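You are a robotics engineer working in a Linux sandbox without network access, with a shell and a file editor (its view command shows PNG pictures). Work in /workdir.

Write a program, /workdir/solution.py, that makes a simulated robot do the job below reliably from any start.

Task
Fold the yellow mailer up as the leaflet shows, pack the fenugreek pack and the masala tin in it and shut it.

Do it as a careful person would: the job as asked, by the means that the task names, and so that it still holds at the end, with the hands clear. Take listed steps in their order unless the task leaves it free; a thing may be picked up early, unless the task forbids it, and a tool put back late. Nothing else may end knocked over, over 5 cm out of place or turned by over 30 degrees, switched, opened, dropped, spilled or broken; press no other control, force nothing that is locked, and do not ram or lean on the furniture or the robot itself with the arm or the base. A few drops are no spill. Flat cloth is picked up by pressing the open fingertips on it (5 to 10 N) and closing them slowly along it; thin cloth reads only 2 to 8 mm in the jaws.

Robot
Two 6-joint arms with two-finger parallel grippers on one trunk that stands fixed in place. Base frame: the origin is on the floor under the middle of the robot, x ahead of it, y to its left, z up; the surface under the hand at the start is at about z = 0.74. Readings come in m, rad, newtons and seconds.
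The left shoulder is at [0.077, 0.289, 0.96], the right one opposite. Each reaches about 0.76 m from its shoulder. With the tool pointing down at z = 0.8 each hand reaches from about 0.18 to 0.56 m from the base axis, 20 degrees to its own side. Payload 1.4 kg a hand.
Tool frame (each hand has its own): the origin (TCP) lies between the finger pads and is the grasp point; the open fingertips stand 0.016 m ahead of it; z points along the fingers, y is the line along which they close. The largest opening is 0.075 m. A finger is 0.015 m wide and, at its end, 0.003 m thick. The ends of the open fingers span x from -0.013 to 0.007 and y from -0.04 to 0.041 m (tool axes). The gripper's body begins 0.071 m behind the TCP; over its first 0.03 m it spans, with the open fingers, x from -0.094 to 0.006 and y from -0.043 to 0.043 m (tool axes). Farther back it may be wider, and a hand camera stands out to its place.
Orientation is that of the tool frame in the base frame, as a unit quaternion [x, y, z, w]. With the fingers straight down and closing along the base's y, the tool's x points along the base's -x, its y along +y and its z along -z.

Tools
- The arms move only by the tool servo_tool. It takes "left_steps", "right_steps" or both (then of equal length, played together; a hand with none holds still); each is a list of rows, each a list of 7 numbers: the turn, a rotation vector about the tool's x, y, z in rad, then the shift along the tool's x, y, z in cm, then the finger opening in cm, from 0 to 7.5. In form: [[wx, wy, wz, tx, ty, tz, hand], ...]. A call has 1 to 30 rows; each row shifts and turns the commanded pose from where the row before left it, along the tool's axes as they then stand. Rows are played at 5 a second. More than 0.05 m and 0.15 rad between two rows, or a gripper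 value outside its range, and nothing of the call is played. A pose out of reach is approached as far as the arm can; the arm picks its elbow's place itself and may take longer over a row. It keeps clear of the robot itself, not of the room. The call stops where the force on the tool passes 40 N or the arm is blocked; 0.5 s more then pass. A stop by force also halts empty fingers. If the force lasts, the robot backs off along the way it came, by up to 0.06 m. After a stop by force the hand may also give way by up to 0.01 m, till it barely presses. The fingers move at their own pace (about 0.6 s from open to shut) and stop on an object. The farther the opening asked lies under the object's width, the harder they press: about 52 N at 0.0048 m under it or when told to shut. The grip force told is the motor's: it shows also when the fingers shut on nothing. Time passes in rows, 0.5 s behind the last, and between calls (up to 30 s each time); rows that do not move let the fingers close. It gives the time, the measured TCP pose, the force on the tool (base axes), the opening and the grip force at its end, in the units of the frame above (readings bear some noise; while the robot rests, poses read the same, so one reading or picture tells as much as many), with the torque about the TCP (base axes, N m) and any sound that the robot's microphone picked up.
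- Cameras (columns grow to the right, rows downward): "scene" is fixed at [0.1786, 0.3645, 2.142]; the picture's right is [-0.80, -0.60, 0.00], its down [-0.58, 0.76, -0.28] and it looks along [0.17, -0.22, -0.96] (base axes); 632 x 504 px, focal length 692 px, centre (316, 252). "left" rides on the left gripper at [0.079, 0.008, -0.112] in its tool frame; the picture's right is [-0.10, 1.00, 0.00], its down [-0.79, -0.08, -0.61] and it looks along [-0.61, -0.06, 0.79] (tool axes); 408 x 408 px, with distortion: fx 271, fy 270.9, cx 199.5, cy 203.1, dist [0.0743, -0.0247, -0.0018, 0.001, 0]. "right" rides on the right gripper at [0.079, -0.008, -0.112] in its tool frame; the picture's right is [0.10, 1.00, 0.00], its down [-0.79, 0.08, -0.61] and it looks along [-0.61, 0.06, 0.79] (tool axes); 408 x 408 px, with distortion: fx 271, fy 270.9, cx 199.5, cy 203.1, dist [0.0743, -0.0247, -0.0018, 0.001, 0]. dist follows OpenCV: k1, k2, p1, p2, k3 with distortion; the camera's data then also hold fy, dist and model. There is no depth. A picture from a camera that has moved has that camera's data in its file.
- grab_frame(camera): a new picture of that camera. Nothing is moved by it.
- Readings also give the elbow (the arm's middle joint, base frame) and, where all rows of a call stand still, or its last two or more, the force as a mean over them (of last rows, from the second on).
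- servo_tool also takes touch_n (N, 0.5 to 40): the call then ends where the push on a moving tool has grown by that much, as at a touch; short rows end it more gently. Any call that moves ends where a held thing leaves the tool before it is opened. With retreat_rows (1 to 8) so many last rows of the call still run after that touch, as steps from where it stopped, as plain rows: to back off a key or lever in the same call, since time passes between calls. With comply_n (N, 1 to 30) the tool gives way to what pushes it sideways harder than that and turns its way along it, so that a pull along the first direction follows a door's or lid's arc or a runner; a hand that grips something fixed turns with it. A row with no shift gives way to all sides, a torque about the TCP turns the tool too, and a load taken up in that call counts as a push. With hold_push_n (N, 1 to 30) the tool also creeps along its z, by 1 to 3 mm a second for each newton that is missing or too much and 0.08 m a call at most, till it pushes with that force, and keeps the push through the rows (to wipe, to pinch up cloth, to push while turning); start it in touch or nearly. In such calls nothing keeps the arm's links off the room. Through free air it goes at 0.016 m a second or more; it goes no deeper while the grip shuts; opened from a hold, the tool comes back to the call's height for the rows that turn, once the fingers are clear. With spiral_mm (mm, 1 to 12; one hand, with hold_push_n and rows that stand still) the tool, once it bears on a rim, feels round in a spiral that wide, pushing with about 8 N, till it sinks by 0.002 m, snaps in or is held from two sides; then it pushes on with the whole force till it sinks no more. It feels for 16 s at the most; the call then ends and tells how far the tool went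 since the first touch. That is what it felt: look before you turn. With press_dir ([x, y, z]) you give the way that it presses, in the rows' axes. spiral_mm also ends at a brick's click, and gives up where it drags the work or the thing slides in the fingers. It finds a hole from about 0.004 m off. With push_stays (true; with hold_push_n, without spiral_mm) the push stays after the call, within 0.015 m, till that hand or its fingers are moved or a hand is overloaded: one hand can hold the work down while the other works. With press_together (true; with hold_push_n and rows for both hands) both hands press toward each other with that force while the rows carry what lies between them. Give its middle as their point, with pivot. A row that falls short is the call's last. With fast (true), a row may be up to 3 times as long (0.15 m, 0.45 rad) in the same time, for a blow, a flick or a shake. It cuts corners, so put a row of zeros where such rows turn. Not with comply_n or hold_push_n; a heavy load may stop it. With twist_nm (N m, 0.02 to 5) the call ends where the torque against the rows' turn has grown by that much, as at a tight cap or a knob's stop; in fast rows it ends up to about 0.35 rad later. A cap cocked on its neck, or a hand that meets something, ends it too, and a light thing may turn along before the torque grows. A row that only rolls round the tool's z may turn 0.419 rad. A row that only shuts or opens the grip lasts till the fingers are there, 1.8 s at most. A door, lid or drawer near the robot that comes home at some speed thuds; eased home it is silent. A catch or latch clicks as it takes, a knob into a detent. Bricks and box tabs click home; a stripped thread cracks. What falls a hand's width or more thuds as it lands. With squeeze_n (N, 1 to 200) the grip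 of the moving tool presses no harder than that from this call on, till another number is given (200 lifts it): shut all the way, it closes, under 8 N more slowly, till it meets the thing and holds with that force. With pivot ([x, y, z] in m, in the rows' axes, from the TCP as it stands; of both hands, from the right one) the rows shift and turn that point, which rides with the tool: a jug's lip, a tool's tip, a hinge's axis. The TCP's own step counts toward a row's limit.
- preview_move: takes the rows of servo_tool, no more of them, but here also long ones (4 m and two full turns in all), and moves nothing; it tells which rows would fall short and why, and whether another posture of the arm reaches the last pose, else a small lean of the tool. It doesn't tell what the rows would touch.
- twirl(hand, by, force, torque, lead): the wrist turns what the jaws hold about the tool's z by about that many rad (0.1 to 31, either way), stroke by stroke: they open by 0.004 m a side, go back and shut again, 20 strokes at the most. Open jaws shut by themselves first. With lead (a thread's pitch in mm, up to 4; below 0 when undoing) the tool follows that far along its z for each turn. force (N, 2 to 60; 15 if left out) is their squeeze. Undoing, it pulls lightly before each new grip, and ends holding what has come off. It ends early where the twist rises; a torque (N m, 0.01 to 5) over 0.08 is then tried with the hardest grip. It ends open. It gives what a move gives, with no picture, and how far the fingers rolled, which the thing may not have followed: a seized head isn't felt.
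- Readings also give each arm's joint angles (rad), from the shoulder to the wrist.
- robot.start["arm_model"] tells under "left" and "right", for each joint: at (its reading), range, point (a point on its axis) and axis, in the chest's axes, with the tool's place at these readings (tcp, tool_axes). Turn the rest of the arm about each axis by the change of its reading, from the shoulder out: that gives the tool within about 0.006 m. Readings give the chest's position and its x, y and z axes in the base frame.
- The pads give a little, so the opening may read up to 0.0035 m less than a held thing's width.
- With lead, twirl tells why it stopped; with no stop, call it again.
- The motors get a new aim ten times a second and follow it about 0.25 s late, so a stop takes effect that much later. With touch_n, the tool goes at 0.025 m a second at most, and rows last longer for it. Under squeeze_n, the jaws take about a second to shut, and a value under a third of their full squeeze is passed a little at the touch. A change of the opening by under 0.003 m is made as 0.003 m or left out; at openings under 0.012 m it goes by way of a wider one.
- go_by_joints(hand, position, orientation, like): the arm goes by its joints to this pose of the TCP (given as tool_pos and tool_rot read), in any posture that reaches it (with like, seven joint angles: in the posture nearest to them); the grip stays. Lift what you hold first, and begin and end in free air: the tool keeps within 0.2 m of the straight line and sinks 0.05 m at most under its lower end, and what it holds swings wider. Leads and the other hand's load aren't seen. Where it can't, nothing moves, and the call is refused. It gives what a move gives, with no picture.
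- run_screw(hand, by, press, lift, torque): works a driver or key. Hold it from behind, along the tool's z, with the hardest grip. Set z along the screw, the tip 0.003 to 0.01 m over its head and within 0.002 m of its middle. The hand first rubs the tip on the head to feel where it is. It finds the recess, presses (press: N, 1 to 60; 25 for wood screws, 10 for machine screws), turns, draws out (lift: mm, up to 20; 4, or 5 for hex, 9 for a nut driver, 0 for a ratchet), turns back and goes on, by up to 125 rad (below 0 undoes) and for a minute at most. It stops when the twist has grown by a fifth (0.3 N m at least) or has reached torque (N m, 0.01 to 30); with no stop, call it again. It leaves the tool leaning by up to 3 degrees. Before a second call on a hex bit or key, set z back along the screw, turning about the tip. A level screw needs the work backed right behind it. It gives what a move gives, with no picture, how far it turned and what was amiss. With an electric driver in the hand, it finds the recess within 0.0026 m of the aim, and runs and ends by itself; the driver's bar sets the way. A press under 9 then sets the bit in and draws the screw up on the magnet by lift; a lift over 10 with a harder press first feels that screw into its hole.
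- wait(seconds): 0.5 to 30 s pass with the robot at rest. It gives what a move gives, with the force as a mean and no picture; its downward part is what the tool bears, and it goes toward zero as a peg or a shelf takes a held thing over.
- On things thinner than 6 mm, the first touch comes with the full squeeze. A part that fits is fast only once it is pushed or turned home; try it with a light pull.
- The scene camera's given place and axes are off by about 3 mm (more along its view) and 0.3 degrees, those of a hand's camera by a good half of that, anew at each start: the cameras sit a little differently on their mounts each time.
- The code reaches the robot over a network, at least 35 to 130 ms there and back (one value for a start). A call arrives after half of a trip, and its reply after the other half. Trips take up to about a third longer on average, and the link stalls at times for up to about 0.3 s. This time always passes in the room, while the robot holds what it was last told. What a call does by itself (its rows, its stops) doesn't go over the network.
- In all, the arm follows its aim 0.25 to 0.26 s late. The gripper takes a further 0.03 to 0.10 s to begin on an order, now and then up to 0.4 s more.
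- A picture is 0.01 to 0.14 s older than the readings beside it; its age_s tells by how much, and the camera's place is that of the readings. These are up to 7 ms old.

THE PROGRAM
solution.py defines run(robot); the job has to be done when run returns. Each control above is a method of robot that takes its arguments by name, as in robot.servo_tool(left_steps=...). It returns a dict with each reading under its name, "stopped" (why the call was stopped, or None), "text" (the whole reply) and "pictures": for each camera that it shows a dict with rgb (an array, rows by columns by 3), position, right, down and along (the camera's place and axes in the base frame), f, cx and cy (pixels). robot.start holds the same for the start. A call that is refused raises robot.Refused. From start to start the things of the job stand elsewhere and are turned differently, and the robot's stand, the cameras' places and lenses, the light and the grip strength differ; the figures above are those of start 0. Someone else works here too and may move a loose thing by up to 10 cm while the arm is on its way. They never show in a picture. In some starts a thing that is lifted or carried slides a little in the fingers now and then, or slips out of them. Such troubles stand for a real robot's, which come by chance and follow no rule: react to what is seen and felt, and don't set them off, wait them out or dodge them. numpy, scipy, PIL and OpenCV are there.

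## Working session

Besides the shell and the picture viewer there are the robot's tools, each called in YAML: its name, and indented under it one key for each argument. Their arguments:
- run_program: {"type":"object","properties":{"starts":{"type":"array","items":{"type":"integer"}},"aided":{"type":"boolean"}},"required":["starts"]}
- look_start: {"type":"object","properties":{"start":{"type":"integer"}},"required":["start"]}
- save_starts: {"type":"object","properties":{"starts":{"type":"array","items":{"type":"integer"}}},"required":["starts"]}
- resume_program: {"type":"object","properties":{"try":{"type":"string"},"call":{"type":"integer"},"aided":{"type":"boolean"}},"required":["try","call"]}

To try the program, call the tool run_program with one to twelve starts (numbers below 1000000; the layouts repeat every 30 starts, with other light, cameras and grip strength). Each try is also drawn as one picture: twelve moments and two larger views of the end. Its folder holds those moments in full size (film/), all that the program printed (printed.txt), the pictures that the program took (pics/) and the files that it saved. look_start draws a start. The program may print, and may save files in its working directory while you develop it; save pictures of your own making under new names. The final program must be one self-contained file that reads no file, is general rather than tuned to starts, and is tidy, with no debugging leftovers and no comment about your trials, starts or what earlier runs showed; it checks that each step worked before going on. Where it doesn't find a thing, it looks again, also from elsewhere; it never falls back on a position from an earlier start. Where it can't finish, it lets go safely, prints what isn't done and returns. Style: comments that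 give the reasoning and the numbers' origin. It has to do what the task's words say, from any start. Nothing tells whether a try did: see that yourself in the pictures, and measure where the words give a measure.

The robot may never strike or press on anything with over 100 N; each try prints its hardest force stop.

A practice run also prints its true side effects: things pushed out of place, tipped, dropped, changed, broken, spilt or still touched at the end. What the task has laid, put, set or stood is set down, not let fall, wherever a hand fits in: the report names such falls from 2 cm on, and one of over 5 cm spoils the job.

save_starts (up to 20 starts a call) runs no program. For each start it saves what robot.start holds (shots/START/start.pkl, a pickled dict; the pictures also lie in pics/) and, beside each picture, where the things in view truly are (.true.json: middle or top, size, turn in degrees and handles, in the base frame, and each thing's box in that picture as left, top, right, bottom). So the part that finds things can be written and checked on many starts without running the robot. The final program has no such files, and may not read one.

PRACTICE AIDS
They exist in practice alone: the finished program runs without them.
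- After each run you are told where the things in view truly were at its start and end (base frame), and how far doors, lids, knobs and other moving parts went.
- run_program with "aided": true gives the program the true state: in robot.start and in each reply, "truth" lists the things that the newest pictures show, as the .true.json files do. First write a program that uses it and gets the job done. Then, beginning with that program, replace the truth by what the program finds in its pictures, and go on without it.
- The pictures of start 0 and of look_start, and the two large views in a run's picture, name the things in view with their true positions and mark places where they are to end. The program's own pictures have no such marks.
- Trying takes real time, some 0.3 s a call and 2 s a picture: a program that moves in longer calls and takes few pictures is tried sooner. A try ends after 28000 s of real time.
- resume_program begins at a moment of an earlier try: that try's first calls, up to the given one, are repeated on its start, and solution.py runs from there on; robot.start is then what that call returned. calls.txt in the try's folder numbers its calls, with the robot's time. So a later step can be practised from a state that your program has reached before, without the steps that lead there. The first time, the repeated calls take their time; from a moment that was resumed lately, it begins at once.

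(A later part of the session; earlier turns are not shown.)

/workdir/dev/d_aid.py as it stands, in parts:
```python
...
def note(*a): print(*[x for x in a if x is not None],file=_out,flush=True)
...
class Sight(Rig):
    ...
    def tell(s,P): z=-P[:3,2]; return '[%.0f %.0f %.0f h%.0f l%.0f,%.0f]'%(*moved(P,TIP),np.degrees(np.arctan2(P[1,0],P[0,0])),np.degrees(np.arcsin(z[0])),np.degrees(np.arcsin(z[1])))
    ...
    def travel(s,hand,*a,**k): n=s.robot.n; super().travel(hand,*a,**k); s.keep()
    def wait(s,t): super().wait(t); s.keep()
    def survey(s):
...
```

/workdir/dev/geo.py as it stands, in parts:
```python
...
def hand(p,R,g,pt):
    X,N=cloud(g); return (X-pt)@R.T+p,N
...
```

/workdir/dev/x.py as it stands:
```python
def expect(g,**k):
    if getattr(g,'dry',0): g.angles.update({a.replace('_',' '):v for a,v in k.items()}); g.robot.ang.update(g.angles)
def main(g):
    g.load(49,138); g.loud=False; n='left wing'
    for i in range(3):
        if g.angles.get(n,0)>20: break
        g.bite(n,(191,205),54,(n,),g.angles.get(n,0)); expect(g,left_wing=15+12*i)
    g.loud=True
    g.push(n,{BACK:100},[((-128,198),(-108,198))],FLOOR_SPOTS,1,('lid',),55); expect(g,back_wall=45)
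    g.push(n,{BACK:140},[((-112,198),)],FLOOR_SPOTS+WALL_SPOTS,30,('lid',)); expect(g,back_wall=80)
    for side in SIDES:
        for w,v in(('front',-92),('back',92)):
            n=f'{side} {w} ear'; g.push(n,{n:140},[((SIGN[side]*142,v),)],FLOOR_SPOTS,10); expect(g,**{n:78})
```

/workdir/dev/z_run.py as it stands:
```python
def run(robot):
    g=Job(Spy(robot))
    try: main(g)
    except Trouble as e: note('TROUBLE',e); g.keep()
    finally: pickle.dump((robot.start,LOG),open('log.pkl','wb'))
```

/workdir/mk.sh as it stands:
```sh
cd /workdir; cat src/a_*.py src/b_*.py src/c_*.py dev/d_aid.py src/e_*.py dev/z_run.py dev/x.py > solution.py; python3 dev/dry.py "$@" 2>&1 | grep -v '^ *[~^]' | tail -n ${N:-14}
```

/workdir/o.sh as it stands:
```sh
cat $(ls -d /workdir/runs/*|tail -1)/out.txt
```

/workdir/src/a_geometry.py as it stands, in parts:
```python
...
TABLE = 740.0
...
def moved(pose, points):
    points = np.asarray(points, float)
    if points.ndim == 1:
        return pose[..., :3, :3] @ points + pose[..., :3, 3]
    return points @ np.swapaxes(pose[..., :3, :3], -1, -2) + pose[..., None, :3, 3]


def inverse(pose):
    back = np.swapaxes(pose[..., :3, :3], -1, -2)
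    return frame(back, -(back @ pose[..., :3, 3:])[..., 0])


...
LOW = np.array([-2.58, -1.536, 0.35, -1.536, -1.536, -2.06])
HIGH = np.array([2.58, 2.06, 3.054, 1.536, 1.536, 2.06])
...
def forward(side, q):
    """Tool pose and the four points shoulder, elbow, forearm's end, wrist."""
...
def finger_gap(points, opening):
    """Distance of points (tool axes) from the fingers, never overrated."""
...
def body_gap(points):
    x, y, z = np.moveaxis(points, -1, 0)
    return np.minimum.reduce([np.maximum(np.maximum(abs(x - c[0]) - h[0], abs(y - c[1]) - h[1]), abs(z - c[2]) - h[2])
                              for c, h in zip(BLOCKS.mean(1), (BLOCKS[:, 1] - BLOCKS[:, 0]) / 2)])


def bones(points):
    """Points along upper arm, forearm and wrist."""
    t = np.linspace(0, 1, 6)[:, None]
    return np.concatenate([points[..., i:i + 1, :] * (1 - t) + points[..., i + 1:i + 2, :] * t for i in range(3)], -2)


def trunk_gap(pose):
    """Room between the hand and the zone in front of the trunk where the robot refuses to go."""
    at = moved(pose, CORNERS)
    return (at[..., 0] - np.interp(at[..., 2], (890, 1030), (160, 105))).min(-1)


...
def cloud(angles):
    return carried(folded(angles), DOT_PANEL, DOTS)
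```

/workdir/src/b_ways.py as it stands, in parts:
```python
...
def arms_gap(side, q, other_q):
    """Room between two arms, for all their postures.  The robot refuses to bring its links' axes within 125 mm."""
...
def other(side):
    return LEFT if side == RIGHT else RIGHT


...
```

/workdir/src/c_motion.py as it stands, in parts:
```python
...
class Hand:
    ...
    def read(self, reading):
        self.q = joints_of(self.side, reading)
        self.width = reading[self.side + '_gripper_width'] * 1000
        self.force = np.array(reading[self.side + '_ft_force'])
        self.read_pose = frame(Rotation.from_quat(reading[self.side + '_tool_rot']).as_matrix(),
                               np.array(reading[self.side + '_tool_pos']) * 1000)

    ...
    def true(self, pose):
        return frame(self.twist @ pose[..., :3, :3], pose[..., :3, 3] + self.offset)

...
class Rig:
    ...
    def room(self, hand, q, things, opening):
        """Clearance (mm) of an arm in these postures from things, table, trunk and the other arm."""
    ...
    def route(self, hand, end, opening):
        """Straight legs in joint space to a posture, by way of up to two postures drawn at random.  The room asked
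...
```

View /workdir/start0/pics/000_scene.png

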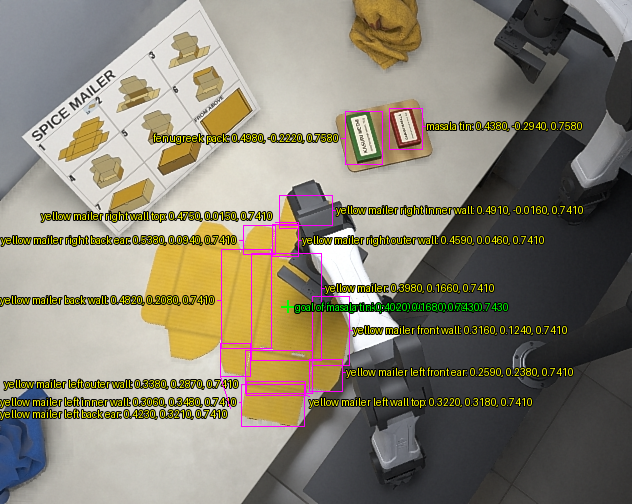

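```bash
cd /workdir; cat dev/dry.py dev/show.py dev/card.py dev/vis0.py dev/prim.py dev/e2.py dev/feas.py; ls runs/049_start19 | head -20; cat runs/049_start19/out.txt
```

```text
# dry run: an ideal robot; the card does not move
import sys,os,pickle,runpy,glob,time,numpy as np
os.makedirs('/tmp/dry',exist_ok=True); os.chdir('/tmp/dry'); sys.path.insert(0,'/workdir')
from util import load
G=runpy.run_path('/workdir/solution.py'); st,tr=load(int(sys.argv[1]) if len(sys.argv)>1 else 19); st['truth']=[]
class Rb:
    start=st; Refused=Exception; T=0
    def servo_tool(s,**k): s.T+=.2*len(k.get('left_steps') or k.get('right_steps'))+.7; return dict(st,t=s.T,stopped=None,text='t:')
    def wait(s,seconds): s.T+=seconds; return dict(st,t=s.T,stopped=None,text='t:')
    def grab_frame(s,camera): return {'pictures':{camera:None}}
def heard(s,r):
    for h in s.hands.values(): h.q=h.goal; h.read_pose=G['forward'](h.side,h.q)[0]; h.width=max(h.opening,3)
G['Rig'].heard=heard; G['Sight'].loud=False; G['Sight'].dry=True; rb=Rb(); t=time.time(); g=G['Job'](G['Spy'](rb))
try: G['main'](g); ok='dry ok'
except G['Trouble'] as e: ok='TROUBLE %s'%e
print(''.join(l for l in open('out.txt') if '==' not in l),end=''); print(ok,'%.0f s sim, %.0f s cpu'%(rb.T,time.time()-t))
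import sys,pickle,glob,cv2,numpy as np
# usage: show.py run call... [-c x0,y0,x1,y1] [-s scale] [-n cols]
a=sys.argv[1:]; crop=None; sc=1; nc=4
for f in ('-c','-s','-n'):
    if f in a:
        i=a.index(f); v=a[i+1]; del a[i:i+2]
        if f=='-c': crop=list(map(int,v.split(',')))
        if f=='-s': sc=float(v)
        if f=='-n': nc=int(v)
d=sorted(glob.glob('/workdir/runs/*'))[-1] if a[0]=='-' else sorted(glob.glob(f'/workdir/runs/{a[0].zfill(3)}*'))[0]
LOG=pickle.load(open(d+'/log.pkl','rb'))[1]; ims=[]
for n,c,rd,r,ang,box,*_ in LOG:
    if len(a)>1 and str(n) not in a[1:]: continue
    cam=r['pictures'][c]; im=cam['rgb'][...,::-1]
    if c=='scene':
        sys.path.insert(0,'/workdir'); from util import project
        p=box[:3,3]/1000 if box is not None else np.array([.38,.1,.74]); q=project(cam,p+[.03,0,.03]); f=cam['f']/np.linalg.norm(p-cam['position'])
        k=408/(f*.56); im=cv2.warpAffine(im,np.array([[k,0,204-k*q[0]],[0,k,204-k*q[1]]]),(408,408),flags=cv2.INTER_CUBIC)
    if crop: im=im[crop[1]:crop[3],crop[0]:crop[2]]
    im=cv2.resize(im,None,fx=sc,fy=sc,interpolation=cv2.INTER_CUBIC); im=(255*(im/255.)**.8).astype(np.uint8)
    cv2.putText(im,f'{n} {c[0]}',(4,16),0,.55,(0,0,255),2); ims.append(im)
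while len(ims)%nc and len(ims)>nc: ims.append(ims[0]*0)
cv2.imwrite('/workdir/v/a.png',np.vstack([np.hstack(ims[k:k+nc]) for k in range(0,len(ims),nc)]))
import numpy as np, cv2
from kin0 import *
rad=np.radians
def unit(v): v=np.asarray(v,float); return v/np.maximum(np.linalg.norm(v,axis=-1,keepdims=True),1e-12)
def both(h): return h+[(-u,v) for u,v in h[::-1]]
EAR=[(100,66),(153,66),(157,70),(157,106),(133,119),(100,122)]
PAN={'B':(None,None,None,both([(103.2,-61.5),(103.2,61.5)])),
 'FW':('B',(0,-61.5),(0,-1),both([(100,-61.5),(100,-124.5)])),
 'BW':('B',(0,61.5),(0,1),both([(100,61.5),(100,125)])),
 'L':('BW',(0,125),(0,1),both([(92,125),(92,243)])),
 'TF':('L',(0,243),(0,1),both([(87,243),(87,280),(81,294),(67,300)]))}
for n,s in(('R',1),('L',-1)):
    m=lambda P:[(s*u,v) for u,v in P]
    PAN[n+'FE']=('FW',(s*100,-94),(s,0),m([(u,-v) for u,v in EAR])); PAN[n+'BE']=('BW',(s*100,94),(s,0),m(EAR))
    PAN[n+'OW']=('B',(s*103.2,0),(s,0),m([(103.2,-61.5),(166.3,-61.5),(166.3,61.5),(103.2,61.5)]))
    PAN[n+'WT']=(n+'OW',(s*166.3,0),(s,0),m([(166.3,-58.5),(173,-58.5),(173,58.5),(166.3,58.5)]))
    PAN[n+'IW']=(n+'WT',(s*173,0),(s,0),m([(173,-58.5),(235,-56),(235,56),(173,58.5)]))
    PAN[n+'LW']=('L',(s*92,198),(s,0),m([(92,125),(110,135),(130,156),(146,180),(146,217),(92,236)]))
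NAMES=list(PAN)
def ccw(P):
    P=np.array(P,float); e=np.roll(P,-1,0); return P if (P[:,0]*e[:,1]-P[:,1]*e[:,0]).sum()>0 else P[::-1]
POLY={k:ccw(v[3]) for k,v in PAN.items()}
SLOTS=[ccw([(su*94,sv*18),(su*100,sv*18),(su*100,sv*45),(su*94,sv*45)])[::-1] for su in(1,-1) for sv in(1,-1)]
def frames(ang):
    T={}
    for k,(par,p,o,_) in PAN.items():
        if par is None: T[k]=(np.eye(3),np.zeros(3)); continue
        R=rv(np.array([o[1],-o[0],0])*rad(ang.get(k,0))); p=np.array([*p,0.]); Rp,tp=T[par]; T[k]=(Rp@R,tp+Rp@(p-R@p))
    return np.array([T[k][0] for k in NAMES]),np.array([T[k][1] for k in NAMES])
def at(ang,k,u,v,w=0): R,t=frames(ang); i=NAMES.index(k); return R[i]@[u,v,w]+t[i]
def outline(d=4):
    P=[];N=[];I=[]
    for i,poly in [(i,POLY[k]) for i,k in enumerate(NAMES)]+[(0,s) for s in SLOTS]:
        for a,b in zip(poly,np.roll(poly,-1,0)):
            l=np.linalg.norm(b-a); n=int(l/d); t=(b-a)/l
            for f in (np.arange(n)+.5)/n:
                p=a+(b-a)*f
                if NAMES[i]=='FW' and abs(p[0])<12 and p[1]<-100: continue
                if NAMES[i][1:]=='IW' and abs(p[0])>234 and 16<abs(p[1])<47: continue
                P.append([*p,0]); N.append([t[1],-t[0],0]); I.append(i)
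    return np.array(P),np.array(N),np.array(I)
EP,EN,EI=outline()
SIDE={k:(lambda e:(np.c_[e[:,1],-e[:,0]],(np.c_[e[:,1],-e[:,0]]*P).sum(1)))(unit(np.roll(P,-1,0)-P)) for k,P in POLY.items()}
def hits(T,eye,D,grow=0):
    "distance along each ray to each panel, inf where it misses"
    out=np.full((len(D),len(NAMES)),np.inf)
    for i,k in enumerate(NAMES):
        e=(eye-T[1][i])@T[0][i]; d=D@T[0][i]; s=(1.5*np.sign(e[2])-e[2])/np.where(abs(d[:,2])<1e-9,1e-9,d[:,2]); X=e[:2]+d[:,:2]*s[:,None]
        ok=(s>0)&(X@SIDE[k][0].T-SIDE[k][1]<grow).all(1); out[ok,i]=s[ok]
    return out
def project(cam,d):
    z=np.maximum(d[...,2],1e-3); x=d[...,0]/z;y=d[...,1]/z
    if cam.get('dist') is not None:
        k1,k2,p1,p2,k3=cam['dist']; r2=np.minimum(x*x+y*y,1.6); g=1+k1*r2+k2*r2*r2+k3*r2**3
        x,y=x*g+2*p1*x*y+p2*(r2+2*x*x), y*g+p1*(r2+2*y*y)+2*p2*x*y
    return np.stack([cam['f']*x+cam['cx'],cam.get('fy',cam['f'])*y+cam['cy']],-1)
def yellowness(rgb):
    c=cv2.GaussianBlur(rgb.astype(np.float32),(0,0),.6); r,g,b=c[...,0],c[...,1],c[...,2]
    return np.clip((np.minimum(r,g*1.25)-b)/(np.maximum(r,g)*.6+90),0,1)
def sample(img,q,border=0): q=np.asarray(q,np.float32); return cv2.remap(img,q[...,0],q[...,1],cv2.INTER_LINEAR,borderValue=border)
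def fit(cam,model,sig,reach,Y,seen,x=None):
    """model(x) -> (camera axes, camera place, angles) in the box frame; sig: prior spread of x; reach: search widths in px"""
    x=np.zeros(len(sig)) if x is None else np.array(x,float); sig=np.array(sig,float)
    def pix(x,P,I):
        Rc,pc,ang=model(x); R,t=frames(ang); return project(cam,(np.einsum('nij,nj->ni',R[I],P)+t[I]-pc)@Rc)
    for it,r in enumerate(reach):
        if it%2==0:
            Rc,pc,ang=model(x); T=frames(ang); R,t=T[0][EI],T[1][EI]
            side=np.sign(((pc-t)*R[:,:,2]).sum(1)); P=EP+np.outer(side,[0,0,1.5]); X=np.einsum('nij,nj->ni',R,P)+t; D=unit(X-pc)
            N=np.einsum('nij,nj->ni',R,EN); out=unit(np.cross(np.cross(R[:,:,2],N),D)); out*=np.sign((out*N).sum(1))[:,None]
            H=np.minimum(hits(T,pc,unit(D+out*1.2/cam['f'])),hits(T,pc,unit(D+out*3/cam['f']))); H[np.arange(len(H)),EI]=np.inf
            q=project(cam,D@Rc); k=np.isinf(H.min(1))&(D@Rc[:,2]>.6)&(abs((D*R[:,:,2]).sum(1))>.08)
            k[k]=sample(seen,q[k][None])[0]>.9 if k.any() else []
            if k.sum()<8: return x,0,np.zeros(len(NAMES),int),np.zeros(len(NAMES),int),sig,None
            P,I=P[k],EI[k]; n=unit(project(cam,(D+out*1e-3)[k]@Rc)-q[k])
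        q=pix(x,P,I); s=np.arange(-r-1,r+1.1,.5); S=q[:,None]+n[:,None]*s[None,:,None]
        pr=sample(Y,S); v=sample(seen,S)>.9; g=(pr[:,:-4]-pr[:,4:])*v[:,:-4]*v[:,4:]*(pr[:,4:]<.45); sm=s[2:-2]; ii=np.arange(len(q))
        j=np.clip(np.argmax(np.minimum(g,.3+.05*g)*np.exp(-.5*(sm/r)**2),1),1,len(sm)-2)
        for _ in range(2): j=np.clip(j+np.argmax(np.c_[g[ii,j-1],g[ii,j],g[ii,j+1]],1)-1,1,len(sm)-2)
        a,b,c=g[ii,j-1],g[ii,j],g[ii,j+1]; off=sm[j]+.5*np.clip(.5*(a-c)/np.minimum(a-2*b+c,-1e-6),-1,1); ok=b>.12
        J=np.array([((pix(x+d,P,I)-q)*n).sum(1) for d in np.diag(sig*.01)]).T*100; c=max(.6,r/5); dx=np.zeros(len(x))
        for m in(4,2,1,1,1):
            w=ok/(1+((off-J@dx)/c/m)**2)/(c*3)**2; A=J.T@(J*w[:,None])+np.eye(len(x)); dx=np.linalg.solve(A,J.T@(w*off)-x/sig)
        x=x+dx*sig; res=off-J@dx
    good=ok&(abs(res)<1.5)
    return x,good.sum()-.3*(~good).sum(),np.bincount(I[good],minlength=len(NAMES)),np.bincount(I,minlength=len(NAMES)),np.sqrt(np.diag(np.linalg.inv(A)))*sig,(q,good)
SEC=[(16,-2,6,3),(4,-13,6,3.5),(-19,-30,7,7.5),(-43,-46,8,17),(-60,-80,8,24)]
def block(x0,x1,y0,y1,z0,z1): return np.array([(x,y,z) for x in(x0,x1) for y in(y0,y1) for z in(z0,z1)],float)
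def hand_parts(w):
    o=[np.array([(x,s*(w/2+y),z) for z,x0,x1,t in(a,b) for x in(x0,x1) for y in(0,t)],float) for s in(1,-1) for a,b in zip(SEC,SEC[1:])]
    return o+[block(-94,8,-45,45,-101,-60)]
def own_mask(cam,Rm,pm,w):
    m=np.zeros(cam['rgb'].shape[:2],np.uint8)
    for V in hand_parts(w): cv2.fillConvexPoly(m,cv2.convexHull(project(cam,(V-pm)@Rm).round().astype(np.int32)),1)
    m[300:]=1
    return 1-cv2.dilate(m,np.ones((15,15),np.uint8)).astype(np.float32)
import numpy as np, cv2
from kin0 import *
from scipy.optimize import least_squares
half=[(0,-114.5),(7,-117.5),(10,-124.5),(100,-124.5),(100,-122),(133,-119),(157,-106),(157,-70),(153,-66),(103,-66),(103,-61.5),(166.5,-61.5),(166.5,-58.5),(235,-56),(235,56),(166.5,58.5),(166.5,61.5),(103,61.5),(103,66),(153,66),(157,70),(157,106),(133,119),(100,122),(100,125),(92,125),(110,135),(130,156),(146,180),(146,217),(92,236),(92,243),(87,243),(87,280),(81,294),(67,300),(0,300)]
OUT=np.array(half+[(-u,v) for u,v in half[-2:0:-1]])/1000
SL=[np.array([(su*94,sv*18),(su*100,sv*18),(su*100,sv*45),(su*94,sv*45)][::(-1 if su*sv>0 else 1)])/1000 for su in (1,-1) for sv in (1,-1)]
def samples(polys,d=0.004):
    P=[];N=[];I=[]
    for k,poly in enumerate(polys):
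        for i in range(len(poly)):
            a,b=poly[i],poly[(i+1)%len(poly)]; L=np.linalg.norm(b-a)
            if L<0.006: continue
            n=max(1,int(L/d)); t=(b-a)/L
            for f in (np.arange(n)+.5)/n: P.append(a+(b-a)*f); N.append([t[1],-t[0]]); I.append((k,i))
    return np.array(P),np.array(N),np.array(I)
def proj(cam,Rc,pc,P):
    d=(P-pc)@Rc; z=np.maximum(d[...,2],1e-3); x=d[...,0]/z;y=d[...,1]/z
    if cam.get('dist') is not None:
        k1,k2,p1,p2,k3=cam['dist']; r2=np.minimum(x*x+y*y,1.6)
        g=1+k1*r2+k2*r2*r2+k3*r2**3
        x,y=x*g+2*p1*x*y+p2*(r2+2*x*x), y*g+p1*(r2+2*y*y)+2*p2*x*y
    return np.stack([cam['f']*x+cam['cx'],cam.get('fy',cam['f'])*y+cam['cy']],-1)
def campose(cam): return Rot.from_matrix(np.array([cam['right'],cam['down'],cam['along']]).T).as_matrix(),np.array(cam['position'])
def fit_flat(cam,Rb,pb,ranges=(40,30,20,12,8,5,4,3,3),vmax=1):
    Rc,pc=campose(cam); rgb=cv2.GaussianBlur(cam['rgb'].astype(np.float32),(0,0),0.7)
    Y=(np.minimum(rgb[...,0],rgb[...,1]*1.15)-rgb[...,2]); V=rgb.max(2)
    dark=cv2.dilate(cv2.morphologyEx((V<75).astype(np.uint8),cv2.MORPH_OPEN,np.ones((7,7),np.uint8)),np.ones((7,7),np.uint8)).astype(np.float32)
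    P,N,I=samples([OUT]+SL); k=P[:,1]<vmax; P,N,I=P[k],N[k],I[k]; P3=np.c_[P,np.full(len(P),.0015)]@Rb.T+pb; N3=np.c_[N,np.zeros(len(P))]@Rb.T
    H,W=Y.shape
    for r in ranges:
        q=proj(cam,Rc,pc,P3); t=proj(cam,Rc,pc,P3+np.cross([0,0,1],N3)*1e-3)-q; t/=np.linalg.norm(t,axis=1)[:,None]+1e-9
        n=np.c_[t[:,1],-t[:,0]]; o=proj(cam,Rc,pc,P3+N3*1e-3)-q; sc=(n*o).sum(1); n*=np.sign(sc)[:,None]
        s=np.arange(-r-1,r+1.1,.5); S=(q[:,None]+n[:,None]*s[None,:,None]).astype(np.float32)
        pr=cv2.remap(Y,S[...,0],S[...,1],cv2.INTER_LINEAR,borderMode=cv2.BORDER_REPLICATE); dk=cv2.remap(dark,S[...,0],S[...,1],cv2.INTER_NEAREST,borderValue=1)
        g=(pr[:,:-4]-pr[:,4:])*(dk[:,2:-2]<.5); sm=s[2:-2]
        k=np.argmax(g*np.exp(-.5*(sm/r/1.2)**2),1); k=np.clip(k,1,len(sm)-2); ii=np.arange(len(k))
        a,b,c=g[ii,k-1],g[ii,k],g[ii,k+1]; off=sm[k]+.5*np.clip(.5*(a-c)/(a-2*b+c-1e-6),-1,1)
        ok=(b>18)&(q[:,0]>2)&(q[:,0]<W-3)&(q[:,1]>2)&(q[:,1]<H-3)&(dk[:,len(s)//2]<.5)
        tg=q+n*off[:,None]
        f=lambda x:((proj(cam,rv(x[:3])@Rc,pc+x[3:],P3[ok])-tg[ok])*n[ok]).sum(1)
        x=least_squares(lambda x:np.r_[f(x),x[:3]*r*4,x[3:]*r*30],np.zeros(6),loss='cauchy',f_scale=max(.7,r/5)).x
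        Rc=rv(x[:3])@Rc; pc=pc+x[3:]
    res=f(x)
    return Rc,pc,res,I[ok],-res/np.abs(sc[ok]),tg[ok]
def apex(cam,q):
    V=cam['rgb'].astype(np.float32)[...,:2].mean(2); x,y=np.round(q).astype(int); k=4
    w=cv2.resize(V[y-16:y+24,x-16:x+16],None,fx=k,fy=k,interpolation=cv2.INTER_CUBIC)
    lo,hi=np.percentile(w,3),np.median(w[:20]); 
    if hi-lo<50: return None
    m=(w<(lo+hi)/2).astype(np.uint8); m=cv2.morphologyEx(m,cv2.MORPH_OPEN,np.ones((7,7),np.uint8)); n,lab=cv2.connectedComponents(m)
    b=np.bincount(lab[-1],minlength=2)[1:].argmax()+1; r,c=np.nonzero(lab==b)
    if len(r)==0 or r.min()<2: return None
    s=r<r.min()+4*k
    return np.array([x-16+(c[s].mean()+.5)/k-.5,y-16+(r.min())/k-.5])
def mount(r,h,cam):
    p=np.array(r[h+'_tool_pos']); R=Rot.from_quat(r[h+'_tool_rot']).as_matrix(); Rc,pc=campose(cam); Rm=R.T@Rc; pm=R.T@(pc-p); w=r[h+'_gripper_width']/2+.0015
    P=np.array([(.0065,s*w,.0153) for s in(-1,1)]); A=[apex(cam,q) for q in proj(cam,Rm,pm,P)]
    if any(a is None for a in A): return pm,None,None
    x=least_squares(lambda x:(proj(cam,Rm,pm+x,P)-A).ravel(),np.zeros(3)); return pm,x.x*1000,np.abs(x.fun).max()
UP=np.array([0,0,1.])
def cs(a): return np.cos(rad(a)),np.sin(rad(a))
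class Hinge:
    "a flat crease worked at one place; c is the way along it on which the camera lies"
    def __init__(s,name,p,out,c,D,pitch):
        s.name=name; s.p=np.array([*p,0.]); s.out=np.array([*out,0.]); s.c=np.array([*c,0.]); s.D=D; s.pitch=pitch; s.sy=np.cross(-UP,s.c)@s.out
    def P(s,r,a=0,w=0): c,n=cs(a); return s.p+s.out*r*c+UP*(r*n+w)
    def R(s,t,pitch=None):
        c,n=cs(t); up=UP*c-s.out*n; c,n=cs(s.pitch if pitch is None else pitch); z=-(up*c+s.c*n); x=s.c*c-up*n
        return np.array([x,np.cross(z,x),z]).T
def W(g,h): return g.last[h+'_gripper_width']*1000
def bite(g,h,H,a0,th=42,F=16):
    edge=H.D*cs(a0)[0]; d=np.clip(68-edge,-3,20); y=-11 if a0<4 else -22; pt=(5,y*H.sy,16); s=-d+37.5+y; R0=H.R(-2.3); dn=(0,0,-F)
    g.mv(h,[(H.P(s,0,45+H.D*cs(a0)[1]),R0,7.5),(H.P(s,0,10),R0)],pt,step=.02,quiet=True); g.look(h); g.mv(h,[(H.P(s,0,7),R0)],quiet=True); g.settle(h,1.5,3)
    g.mv(h,[(H.P(s,0,1.5),R0),(H.P(s,0,1.5),R0,None,(0,0,-3))],hold=1,quiet=True); g.mv(h,[(H.P(s,0,3),R0,None,dn)],hold=0,quiet=True)
    g.grip[h]=(edge-9)/10; g.mv(h,[(H.P(s,0,3),R0,None,dn)],squeeze_n=8)
    w=(edge+d if g.dry else W(g,h))/2; g.pt[h]=np.array((5,-(w+1)*H.sy,16)); s=(g.at(h)-H.p)@H.out
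    if g.dry: s=-d
    for t,sq in((10,9),(th,13 if a0<20 else 9)): g.mv(h,[(H.P(s,0,3.5),H.R(t),None,dn)],rot=.03,hold=0,squeeze_n=sq)
    g.mv(h,[(H.P(s,0,4),H.R(th),7.5,(0,0,-5))],hold=3,quiet=True)
    g.mv(h,[(H.P(s,0,4),H.R(th)),(H.P(s-4,0,25),H.R(th-8)),(H.P(s,0,70),H.R(0))]); g.fix()
def pinch(g,h,H,a0,t,r=42):
    a=90+t; p=H.P(H.D-18,a0); R0=H.R(t); c,n=cs(a); ax=H.out*c+UP*n
    g.mv(h,[(p+ax*45,R0,4.4),(p,R0)],TIP,step=.015,quiet=True)
    g.mv(h,[(H.P(H.D-19,a0+5),R0,1.6),(H.P(H.D-21,a),R0,0,(0,0,-3))],squeeze_n=40,hold=4,step=.005)
def twist(g,h,H,A,F=4,**kw): g.mv(h,[(H.P(H.D-21,a),H.R(a-90),0,(0,0,-F)) for a in A],TIP,**kw)
def letgo(g,h,H,a):
    g.mv(h,[(H.P(H.D-21,a),H.R(a-90),4)],hold=3,quiet=True); g.mv(h,[(H.P(H.D+25,a),H.R(a-90))]); g.fix()
def main(robot):
    g=Rig(robot,(47,58)); h=L; g.fix()
    H=Hinge('FW',(-45,-61.5),(0,-1),(-1,0),63,24)
    bite(g,h,H,25,38); a0=36 if g.dry else g.ang['FW']; H.pitch=38
    pinch(g,h,H,a0,-20)
    def rest():
        twist(g,h,H,(120,100,80),2,quiet=True); g.mv(h,[(H.P(42,80),H.R(-10),5)],hold=3); g.mv(h,[(H.P(42,80),H.R(-10),0)],hold=4,quiet=True)
    twist(g,h,H,(80,90,100)); twist(g,h,H,(110,120,130,135)); rest()
    twist(g,h,H,(90,100,110,120,130,135)); g.wait(30); rest(); letgo(g,h,H,80); g.wait(20)
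import sys,time
exec(open('/workdir/src/a_geometry.py').read()+open('/workdir/src/b_ways.py').read())
np.set_printoptions(precision=1,suppress=True,linewidth=170)
def fmap(title,work,hold=None,yaws=(-105,-90,-70),xs=(330,365,400),ys=(0,80,160,240,320)):
    t=time.time(); o=[]
    for x in xs:
        o.append('  '.join(''.join((lambda b:'.' if b is None else (str.upper if b[0]>1.2 else str.lower)(b[1][0]))(choose(lying(x,y,yaw),work,hold)) for y in ys) for yaw in yaws))
    print('%-22s n=%d/%s room %.0f'%(title,len(work.room),hold and len(hold.room),work.room.max(initial=-9)),' | '.join(o),'%.1fs'%((time.time()-t)/len(xs)/len(ys)/len(yaws)),flush=True)
FLOOR=[(u,v,0) for u in(-80,-40,0,40,80) for v in(-30,25)]
WALLS=[(u,v,.5) for u in(-135,135) for v in(-25,20)]
if __name__=='__main__':
    print('blocks: x 330|365|400; groups: yaw -105 -90 -70; chars: y 0..320')
    A={}; FW='front wall'; BW='back wall'
    fmap('FW bite',bite_ways(FW,A,(-60,-35,35,60),63,(FW,)))
    fmap('FW twist',pinch_ways(FW,[{FW:39},{FW:135}],{FW:70}))
    A={FW:79}; T=(BW,'left back ear','right back ear')
    for a in(0,14,25): fmap('BW bite %d'%a,bite_ways(BW,{**A,BW:a},(-111,111),59.5,T))
    fmap('rod 1',rod_ways({**A,BW:20},100),hold_ways([{**A,BW:a} for a in(20,70,100)],FLOOR))
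    fmap('rod 2',rod_ways({**A,BW:40},140),hold_ways([{**A,BW:a} for a in(40,90,115,140)],FLOOR+WALLS))
    A[BW]=79
    for n in('left front ear','right front ear','left back ear','right back ear'):
        t=time.time(); P=[dict(A),{**A,n:135}]; w=pinch_ways(n,P); h=hold_ways([between(P,p) for p in(0,.5,1)],FLOOR); print('%.1f'%(time.time()-t),end=' '); fmap(n,w,h); A[n]=78
def why(options,stages,top=6):
    rows=[]
    for poses,c,d in options:
        r=[];o=[]
        for P,(ang,op,tch) in zip(poses,stages):
            pts=cloud(ang); k=pts[:,2]>2; loc=moved(inverse(P),pts[k]); pn=DOT_PANEL[k]; fr=~np.isin(pn,[INDEX[n] for n in tch])
            b=body_gap(loc)-4.5; f=np.where(fr,finger_gap(loc,op)-1.5,99); t=moved(P,CORNERS)[:,2].min()-6
            m=min(b.min(),f.min(),t); r.append(m); sh=lambda n:''.join(w[0] for w in n.split())
            o.append('%.0f'%m+('' if m>8 else 'T' if m==t else 'b:'+sh(NAMES[pn[b.argmin()]]) if m==b.min() else 'f:'+sh(NAMES[pn[f.argmin()]])))
        rows.append((min(r),o,d))
    for m,o,d in sorted(rows,key=lambda r:-r[0])[:top]:
        print('  ',*o,*( (moved(d,TIP)[:2].round(),'dir %.0f'%np.degrees(np.arctan2(d[1,2],d[0,2])),'cam %.0f'%np.degrees(np.arctan2(d[1,0],d[0,0]))) if isinstance(d,np.ndarray) else (d,)))
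def spy():
    f=Ways.__init__
    def init(self,options,stages): self.raw=(options,stages); f(self,options,stages)
    Ways.__init__=init
spy()
calls.txt
film
film.png
log.pkl
out.txt
pics
printed.txt
solution.py
st
87 == t=252 [393.  70. -87.] FW=79
plan 2.00 left room 16 [-199 -8 14 h-94 l20,-12]
89 look l [ 1.6 -1.4 -0.5  5.5  1.4 -1.4] sd0.7 89/108
90 l -205 -8 6 F -0 -2 2 w73 
91 l -206 -9 1 F 1 -1 8 w73 
92 l -206 -10 0 F -0 0 18 w73 
93 l -205 -10 -0 F 2 -1 20 w64 B(-2 0 0)
94 l -203 -10 8 F -1 -2 18 w62 B(-2 0 0) LWT=2 LIW=11
95 l -194 -8 26 F -2 -1 18 w56 LWT=0 LIW=45
96 l -201 -7 34 F 1 1 4 w75 LIW=15
97 l -205 -9 69 F 2 2 -1 w75 
98 == t=277 [393.  70. -87.] 
plan 2.00 left room 16 [-197 -8 14 h-94 l20,-12]
100 look l [-0.1  0.1 -0.1 -1.3  1.7 -0.4] sd0.8 96/118
101 l -202 -11 5 F -1 0 2 w75 
104 l -203 -10 1 F -2 -1 7 w75 
105 l -203 -11 -0 F -2 0 18 w75 
106 l -201 -11 -0 F -0 -1 19 w66 
107 l -200 -10 8 F -2 -2 18 w65 LWT=2 LIW=27
108 l -192 -9 25 F -2 -1 17 w55 LIW=60
109 l -198 -8 34 F -1 -1 4 w75 LWT=0 LIW=27
110 l -203 -9 71 F 1 4 -1 w75 B(3 1 0)
111 == t=301 [394.  67. -87.] B(3 1 0)
plan 1.99 right room 16 [199 -8 14 h-86 l-20,-12]
113 look r [-0.1  0.9  0.7  0.9 -1.7  3.3] sd0.9 81/112
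114 r 205 -10 8 F 1 -0 2 w75 
119 r 207 -11 3 F -1 1 6 w75 
120 r 207 -12 2 F 1 0 19 w75 
121 r 205 -12 2 F -1 0 21 w64 B(2 -1 1)
122 r 203 -12 10 F 2 -3 19 w64 B(2 -1 1) RIW=9 RWT=3
123 r 194 -11 28 F 2 -2 19 w57 B(2 -1 1) RIW=44 RWT=0
124 r 200 -10 37 F -1 1 5 w74 B(2 -1 1) RIW=15
125 r 206 -9 70 F -2 3 1 w75 
126 == t=329 [393.  67. -87.] 
plan 1.97 right room 16 [197 -8 14 h-86 l-20,-12]
128 look r [ 0.1 -0.1  0.1  0.4  2.1 -1. ] sd0.8 91/119
129 r 202 -9 8 F 0 0 3 w75 
131 r 204 -10 2 F 0 1 6 w75 
132 r 204 -11 1 F 1 1 18 w75 
133 r 204 -11 1 F -0 -1 20 w64 B(4 -1 0)
134 r 202 -11 9 F 2 -2 17 w64 B(4 -1 0) RIW=26
135 r 194 -9 26 F 3 -2 19 w55 B(3 -1 0) RIW=60
136 r 199 -8 36 F 0 0 4 w75 B(2 -1 0) RIW=27
137 r 204 -9 70 F -2 3 0 w75 B(1 -2 0)
138 == t=352 [391.  66. -87.] B(1 -2 0)
plan 1.54 left room 7 [-117 85 14 h176 l-12,-20]
140 look l [ 0.3  0.5  1.4 -4.4 -5.4  2.1] sd0.7 64/97
141 l -116 90 8 F -2 -5 1 w75 
142 l -116 90 5 F -0 -1 7 w75 
143 l -116 90 3 F -1 -3 21 w75 
144 l -116 93 2 F -1 -3 19 w55 
145 l -117 91 7 F 1 2 15 w51 
146 l -118 80 14 F -1 -0 17 w50 
147 l -116 93 28 F -0 1 3 w75 
148 l -116 90 71 F -2 -4 0 w75 B(-0 -2 -1)
149 == t=377 [389.  66. -88.] B(-0 -2 -1)
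plan 1.54 left room 7 [-117 85 14 h176 l-12,-20]
151 look l [ 0.3 -0.2 -0.6  3.9  0.5  0.6] sd0.7 66/98
152 l -118 89 7 F 1 -0 2 w75 
157 l -116 96 4 F 0 -0 5 w75 B(-1 4 -1)
158 l -116 97 2 F 1 -1 18 w75 B(-1 5 -2)
159 l -116 97 2 F 1 1 21 w66 B(-2 7 -2)
160 l -114 96 9 F 1 4 15 w66 B(-2 7 -2) BW=9 LBE=9
161 !! ['stopped in row 19 (left hand): the arm was blocked (hand on something outside); the commanded pose is now the measured one']
161 l -116 87 21 F 0 -2 4 w52 B(-3 4 -2) BW=0 LBE=-0
TROUBLE the left arm was stopped: stopped in row 19 (left hand): the arm was blocked (hand on something outside); the commanded pose is now the measured one
```

```bash
cd /workdir; N=30 sh mk.sh
```

```text
plan 1.63 left room 33 [-110 191 14 h-103 l16,-34]
141 l -115 191 7 F 0 0 -0 w75 FW=79 RIW=27 LIW=27
plan 1.63 left room 33 [-108 191 14 h-103 l16,-34]
152 l -114 191 7 F 0 0 -0 w75 LLW=15
plan 0.81 left room 17 [80 25 2 h0 l-0,-25] [-134 198 3 h-83 l-44,-10]
164 r 80 25 2 F -2 3 0 w3 LLW=27
plan 0.39 left room 18 [152 20 2 h-121 l29,-10] [-132 183 72 h180 l-44,-10]
176 r 152 20 2 F -2 3 0 w3 BW=45
plan 1.91 left room 17 [80 -30 2 h-90 l-0,-10] [-142 -89 26 h-30 l-15,-10]
189 r 80 -30 2 F -2 3 0 w3 BW=80
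drag [391.  66. -87.] [375. 120. -94.]
202 r 77 -69 40 F -2 3 0 w44 LFE=78
plan 0.86 left room 4 [80 -30 2 h-93 l15,-10] [-142 100 24 h-0 l-14,-25]
plan 1.76 right room 14 [-40 -30 2 h-90 l-0,-10] [142 -89 26 h0 l45,5]
TROUBLE no free way for the left arm 212 s sim, 10 s cpu
```

resume_program:
  try: "049_start19"
  call: 138
  aided: true

```text
start 19: the program ran to its end; ended at 386 s after 20 calls; force stops 0; side effects: spice mailer lid is still touched; picture: runs/050_start19/film.png
truly, at the start (base frame, m): yellow mailer middle [0.354, 0.083, 0.741], turned -92.0 degrees; fenugreek pack middle [0.507, -0.314, 0.758], turned -88.0 degrees; yellow mailer inside top [0.358, 0.083, 0.743], turned -92.0 degrees; masala tin middle [0.413, -0.318, 0.758], turned -88.0 degrees; yellow mailer front wall middle [0.261, 0.086, 0.741], turned to 0.0 degrees (shut 90.0, open 0.0); yellow mailer right front ear middle [0.258, -0.042, 0.741], turned to -0.0 degrees (shut 90.0, open 0.0); yellow mailer right outer wall middle [0.35, -0.052, 0.741], turned to 0.0 degrees (shut 90.0, open 0.0); yellow mailer left front ear middle [0.266, 0.213, 0.741], turned to -0.0 degrees (shut 90.0, open 0.0); yellow mailer right inner wall middle [0.348, -0.121, 0.741], turned to 0.0 degrees (shut 90.0, open 0.0); yellow mailer right wall top middle [0.349, -0.087, 0.741], turned to 0.0 degrees (shut 90.0, open 0.0); yellow mailer left outer wall middle [0.358, 0.218, 0.741], turned to 0.0 degrees (shut 90.0, open 0.0); yellow mailer back wall middle [0.447, 0.08, 0.741], turned to -0.0 degrees (shut 90.0, open 0.0); bamboo board middle [0.46, -0.316, 0.744], turned -88.0 degrees; yellow mailer right back ear middle [0.442, -0.047, 0.741], turned to 0.0 degrees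 (shut 90.0, open 0.0); yellow mailer left wall top middle [0.359, 0.253, 0.741], turned to 0.0 degrees (shut 90.0, open 0.0); yellow mailer left back ear middle [0.45, 0.208, 0.741], turned to 0.0 degrees (shut 90.0, open 0.0)
truly, at the end (base frame, m): yellow mailer middle [0.39, 0.064, 0.742], turned -88.0 degrees; fenugreek pack middle [0.507, -0.314, 0.758], turned -88.0 degrees; yellow mailer inside top [0.394, 0.064, 0.743], turned -88.0 degrees; masala tin middle [0.413, -0.318, 0.758], turned -88.0 degrees; yellow mailer left lid wing middle [0.572, 0.185, 0.744], turned to 5.7 degrees (shut 90.0, open 0.0); yellow mailer right inner wall middle [0.396, -0.137, 0.756], turned to 27.0 degrees (shut 90.0, open 0.0); yellow mailer right wall top middle [0.395, -0.106, 0.742], turned to 0.0 degrees (shut 90.0, open 0.0); yellow mailer left back ear middle [0.478, 0.194, 0.742], turned to 0.1 degrees (shut 90.0, open 0.0); yellow mailer right outer wall middle [0.394, -0.071, 0.742], turned to -0.0 degrees (shut 90.0, open 0.0); yellow mailer right front ear middle [0.327, -0.066, 0.771], turned to -0.8 degrees (shut 90.0, open 0.0); yellow mailer lid middle [0.575, 0.069, 0.741], turned to 0.0 degrees (shut 90.0, open 0.0); yellow mailer right back ear middle [0.486, -0.061, 0.742], turned to 0.0 degrees (shut 90.0, open 0.0); yellow mailer tuck flap middle [0.662, 0.072, 0.742], turned to 0.1 degrees (shut 90.0, open 0.0); yellow mailer back wall middle [0.483, 0.066, 0.742], turned to -0.0 degrees (shut 90.0, open 0.0); yellow mailer left outer wall middle [0.386, 0.199, 0.742], turned to 0.0 degrees (shut 90.0, open 0.0); yellow mailer left wall top middle [0.385, 0.233, 0.742], turned to 0.4 degrees (shut 90.0, open 0.0)
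truly, parts that move: yellow mailer front wall turns from 90 (shut) to 0 (open) degrees: 0 at the start, 0 to 79.4 on the way, 79.4 at the end; yellow mailer right front ear turns from 90 (shut) to 0 (open) degrees: -0 at the start, -0.8 to -0 on the way, -0.8 at the end; yellow mailer right outer wall turns from 90 (shut) to 0 (open) degrees: 0 at the start, -0.1 to 0.1 on the way, -0 at the end; yellow mailer left front ear turns from 90 (shut) to 0 (open) degrees: -0 at the start, -0.8 to -0 on the way, -0.8 at the end; yellow mailer right inner wall turns from 90 (shut) to 0 (open) degrees: 0 at the start, 0 to 60.3 on the way, 27 at the end; yellow mailer right wall top turns from 90 (shut) to 0 (open) degrees: 0 at the start, -0.6 to 3.2 on the way, 0 at the end; yellow mailer left outer wall turns from 90 (shut) to 0 (open) degrees: 0 at the start, -0.1 to 0.1 on the way, 0 at the end; yellow mailer back wall turns from 90 (shut) to 0 (open) degrees: -0 at the start, -0 to -0 on the way, -0 at the end
```

```bash
cd /workdir; sh o.sh
```

```text
plan 1.63 left room 33 [-110 191 14 h-103 l16,-34]
140 look l [-0.8  0.6  2.1  0.5 -5.1  2.6] sd1.5 74/94
141 l -115 191 8 F 0 -1 1 w75 FW=79 RIW=27 LIW=27
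145 l -114 184 7 F -3 -4 19 w65 B(-2 1 0) LLW=13
146 l -107 188 21 F -2 -3 17 w45 LLW=4
149 == t=376 [390.  64. -88.] B(2 -1 -1)
plan 1.63 left room 33 [-110 191 14 h-103 l16,-34]
151 look l [-0.3 -0.1 -0.1  1.5 -1.   0.5] sd1.3 75/90
156 settle [[4,2,1],[-1,2,1],[1,-1,0],[-2,-1,0],[1,-1,0]]
158 !! ['stopped in row 3 (left hand): the arm was blocked (hand on something outside); the commanded pose is now the measured one']
TROUBLE the left arm was stopped: stopped in row 3 (left hand): the arm was blocked (hand on something outside); the commanded pose is now the measured one
```

```bash
cd /workdir; python3 - <<'E'
import re
s=open('dev/d_aid.py').read()
s=s.replace("    def wait(s,t)","""    def route(s,hand,end,opening):
        try: return super().route(hand,end,opening)
        except Trouble:
            th=moved(s.box,cloud(s.angles)); th=th[th[:,2]>TABLE+4]
            for q,w in((hand.goal,hand.opening),(end,opening)):
                P,pt=forward(hand.side,q); loc=moved(inverse(hand.true(P)),th)
                note(' route',s.tell(inverse(s.box)@P),'room %.0f body %.0f finger %.0f links %.0f trunk %.0f joint %.0f arms %.0f'%(s.room(hand,q,th,w),body_gap(loc).min(),finger_gap(loc,w).min(),cKDTree(th).query(bones(pt)[6:])[0].min()-40,trunk_gap(P)+15,np.minimum(q-LOW,HIGH-q).min()*300,arms_gap(hand.side,q,s.hands[other(hand.side)].q)))
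            raise
    def wait(s,t)""")
open('dev/d_aid.py','w').write(s)
E
N=4 sh mk.sh
```

```text
plan 1.76 right room 14 [-40 -30 2 h-90 l-0,-10] [142 -89 26 h0 l45,5]
 route [-137 14 73 h-0 l-12,-23] room 25 body 31 finger 25 links 120 trunk 174 joint 188 arms 498
 route [-39 -31 24 h-91 l1,-8] room 20 body 20 finger 31 links 68 trunk 86 joint 300 arms 428
TROUBLE no free way for the left arm 212 s sim, 8 s cpu
```

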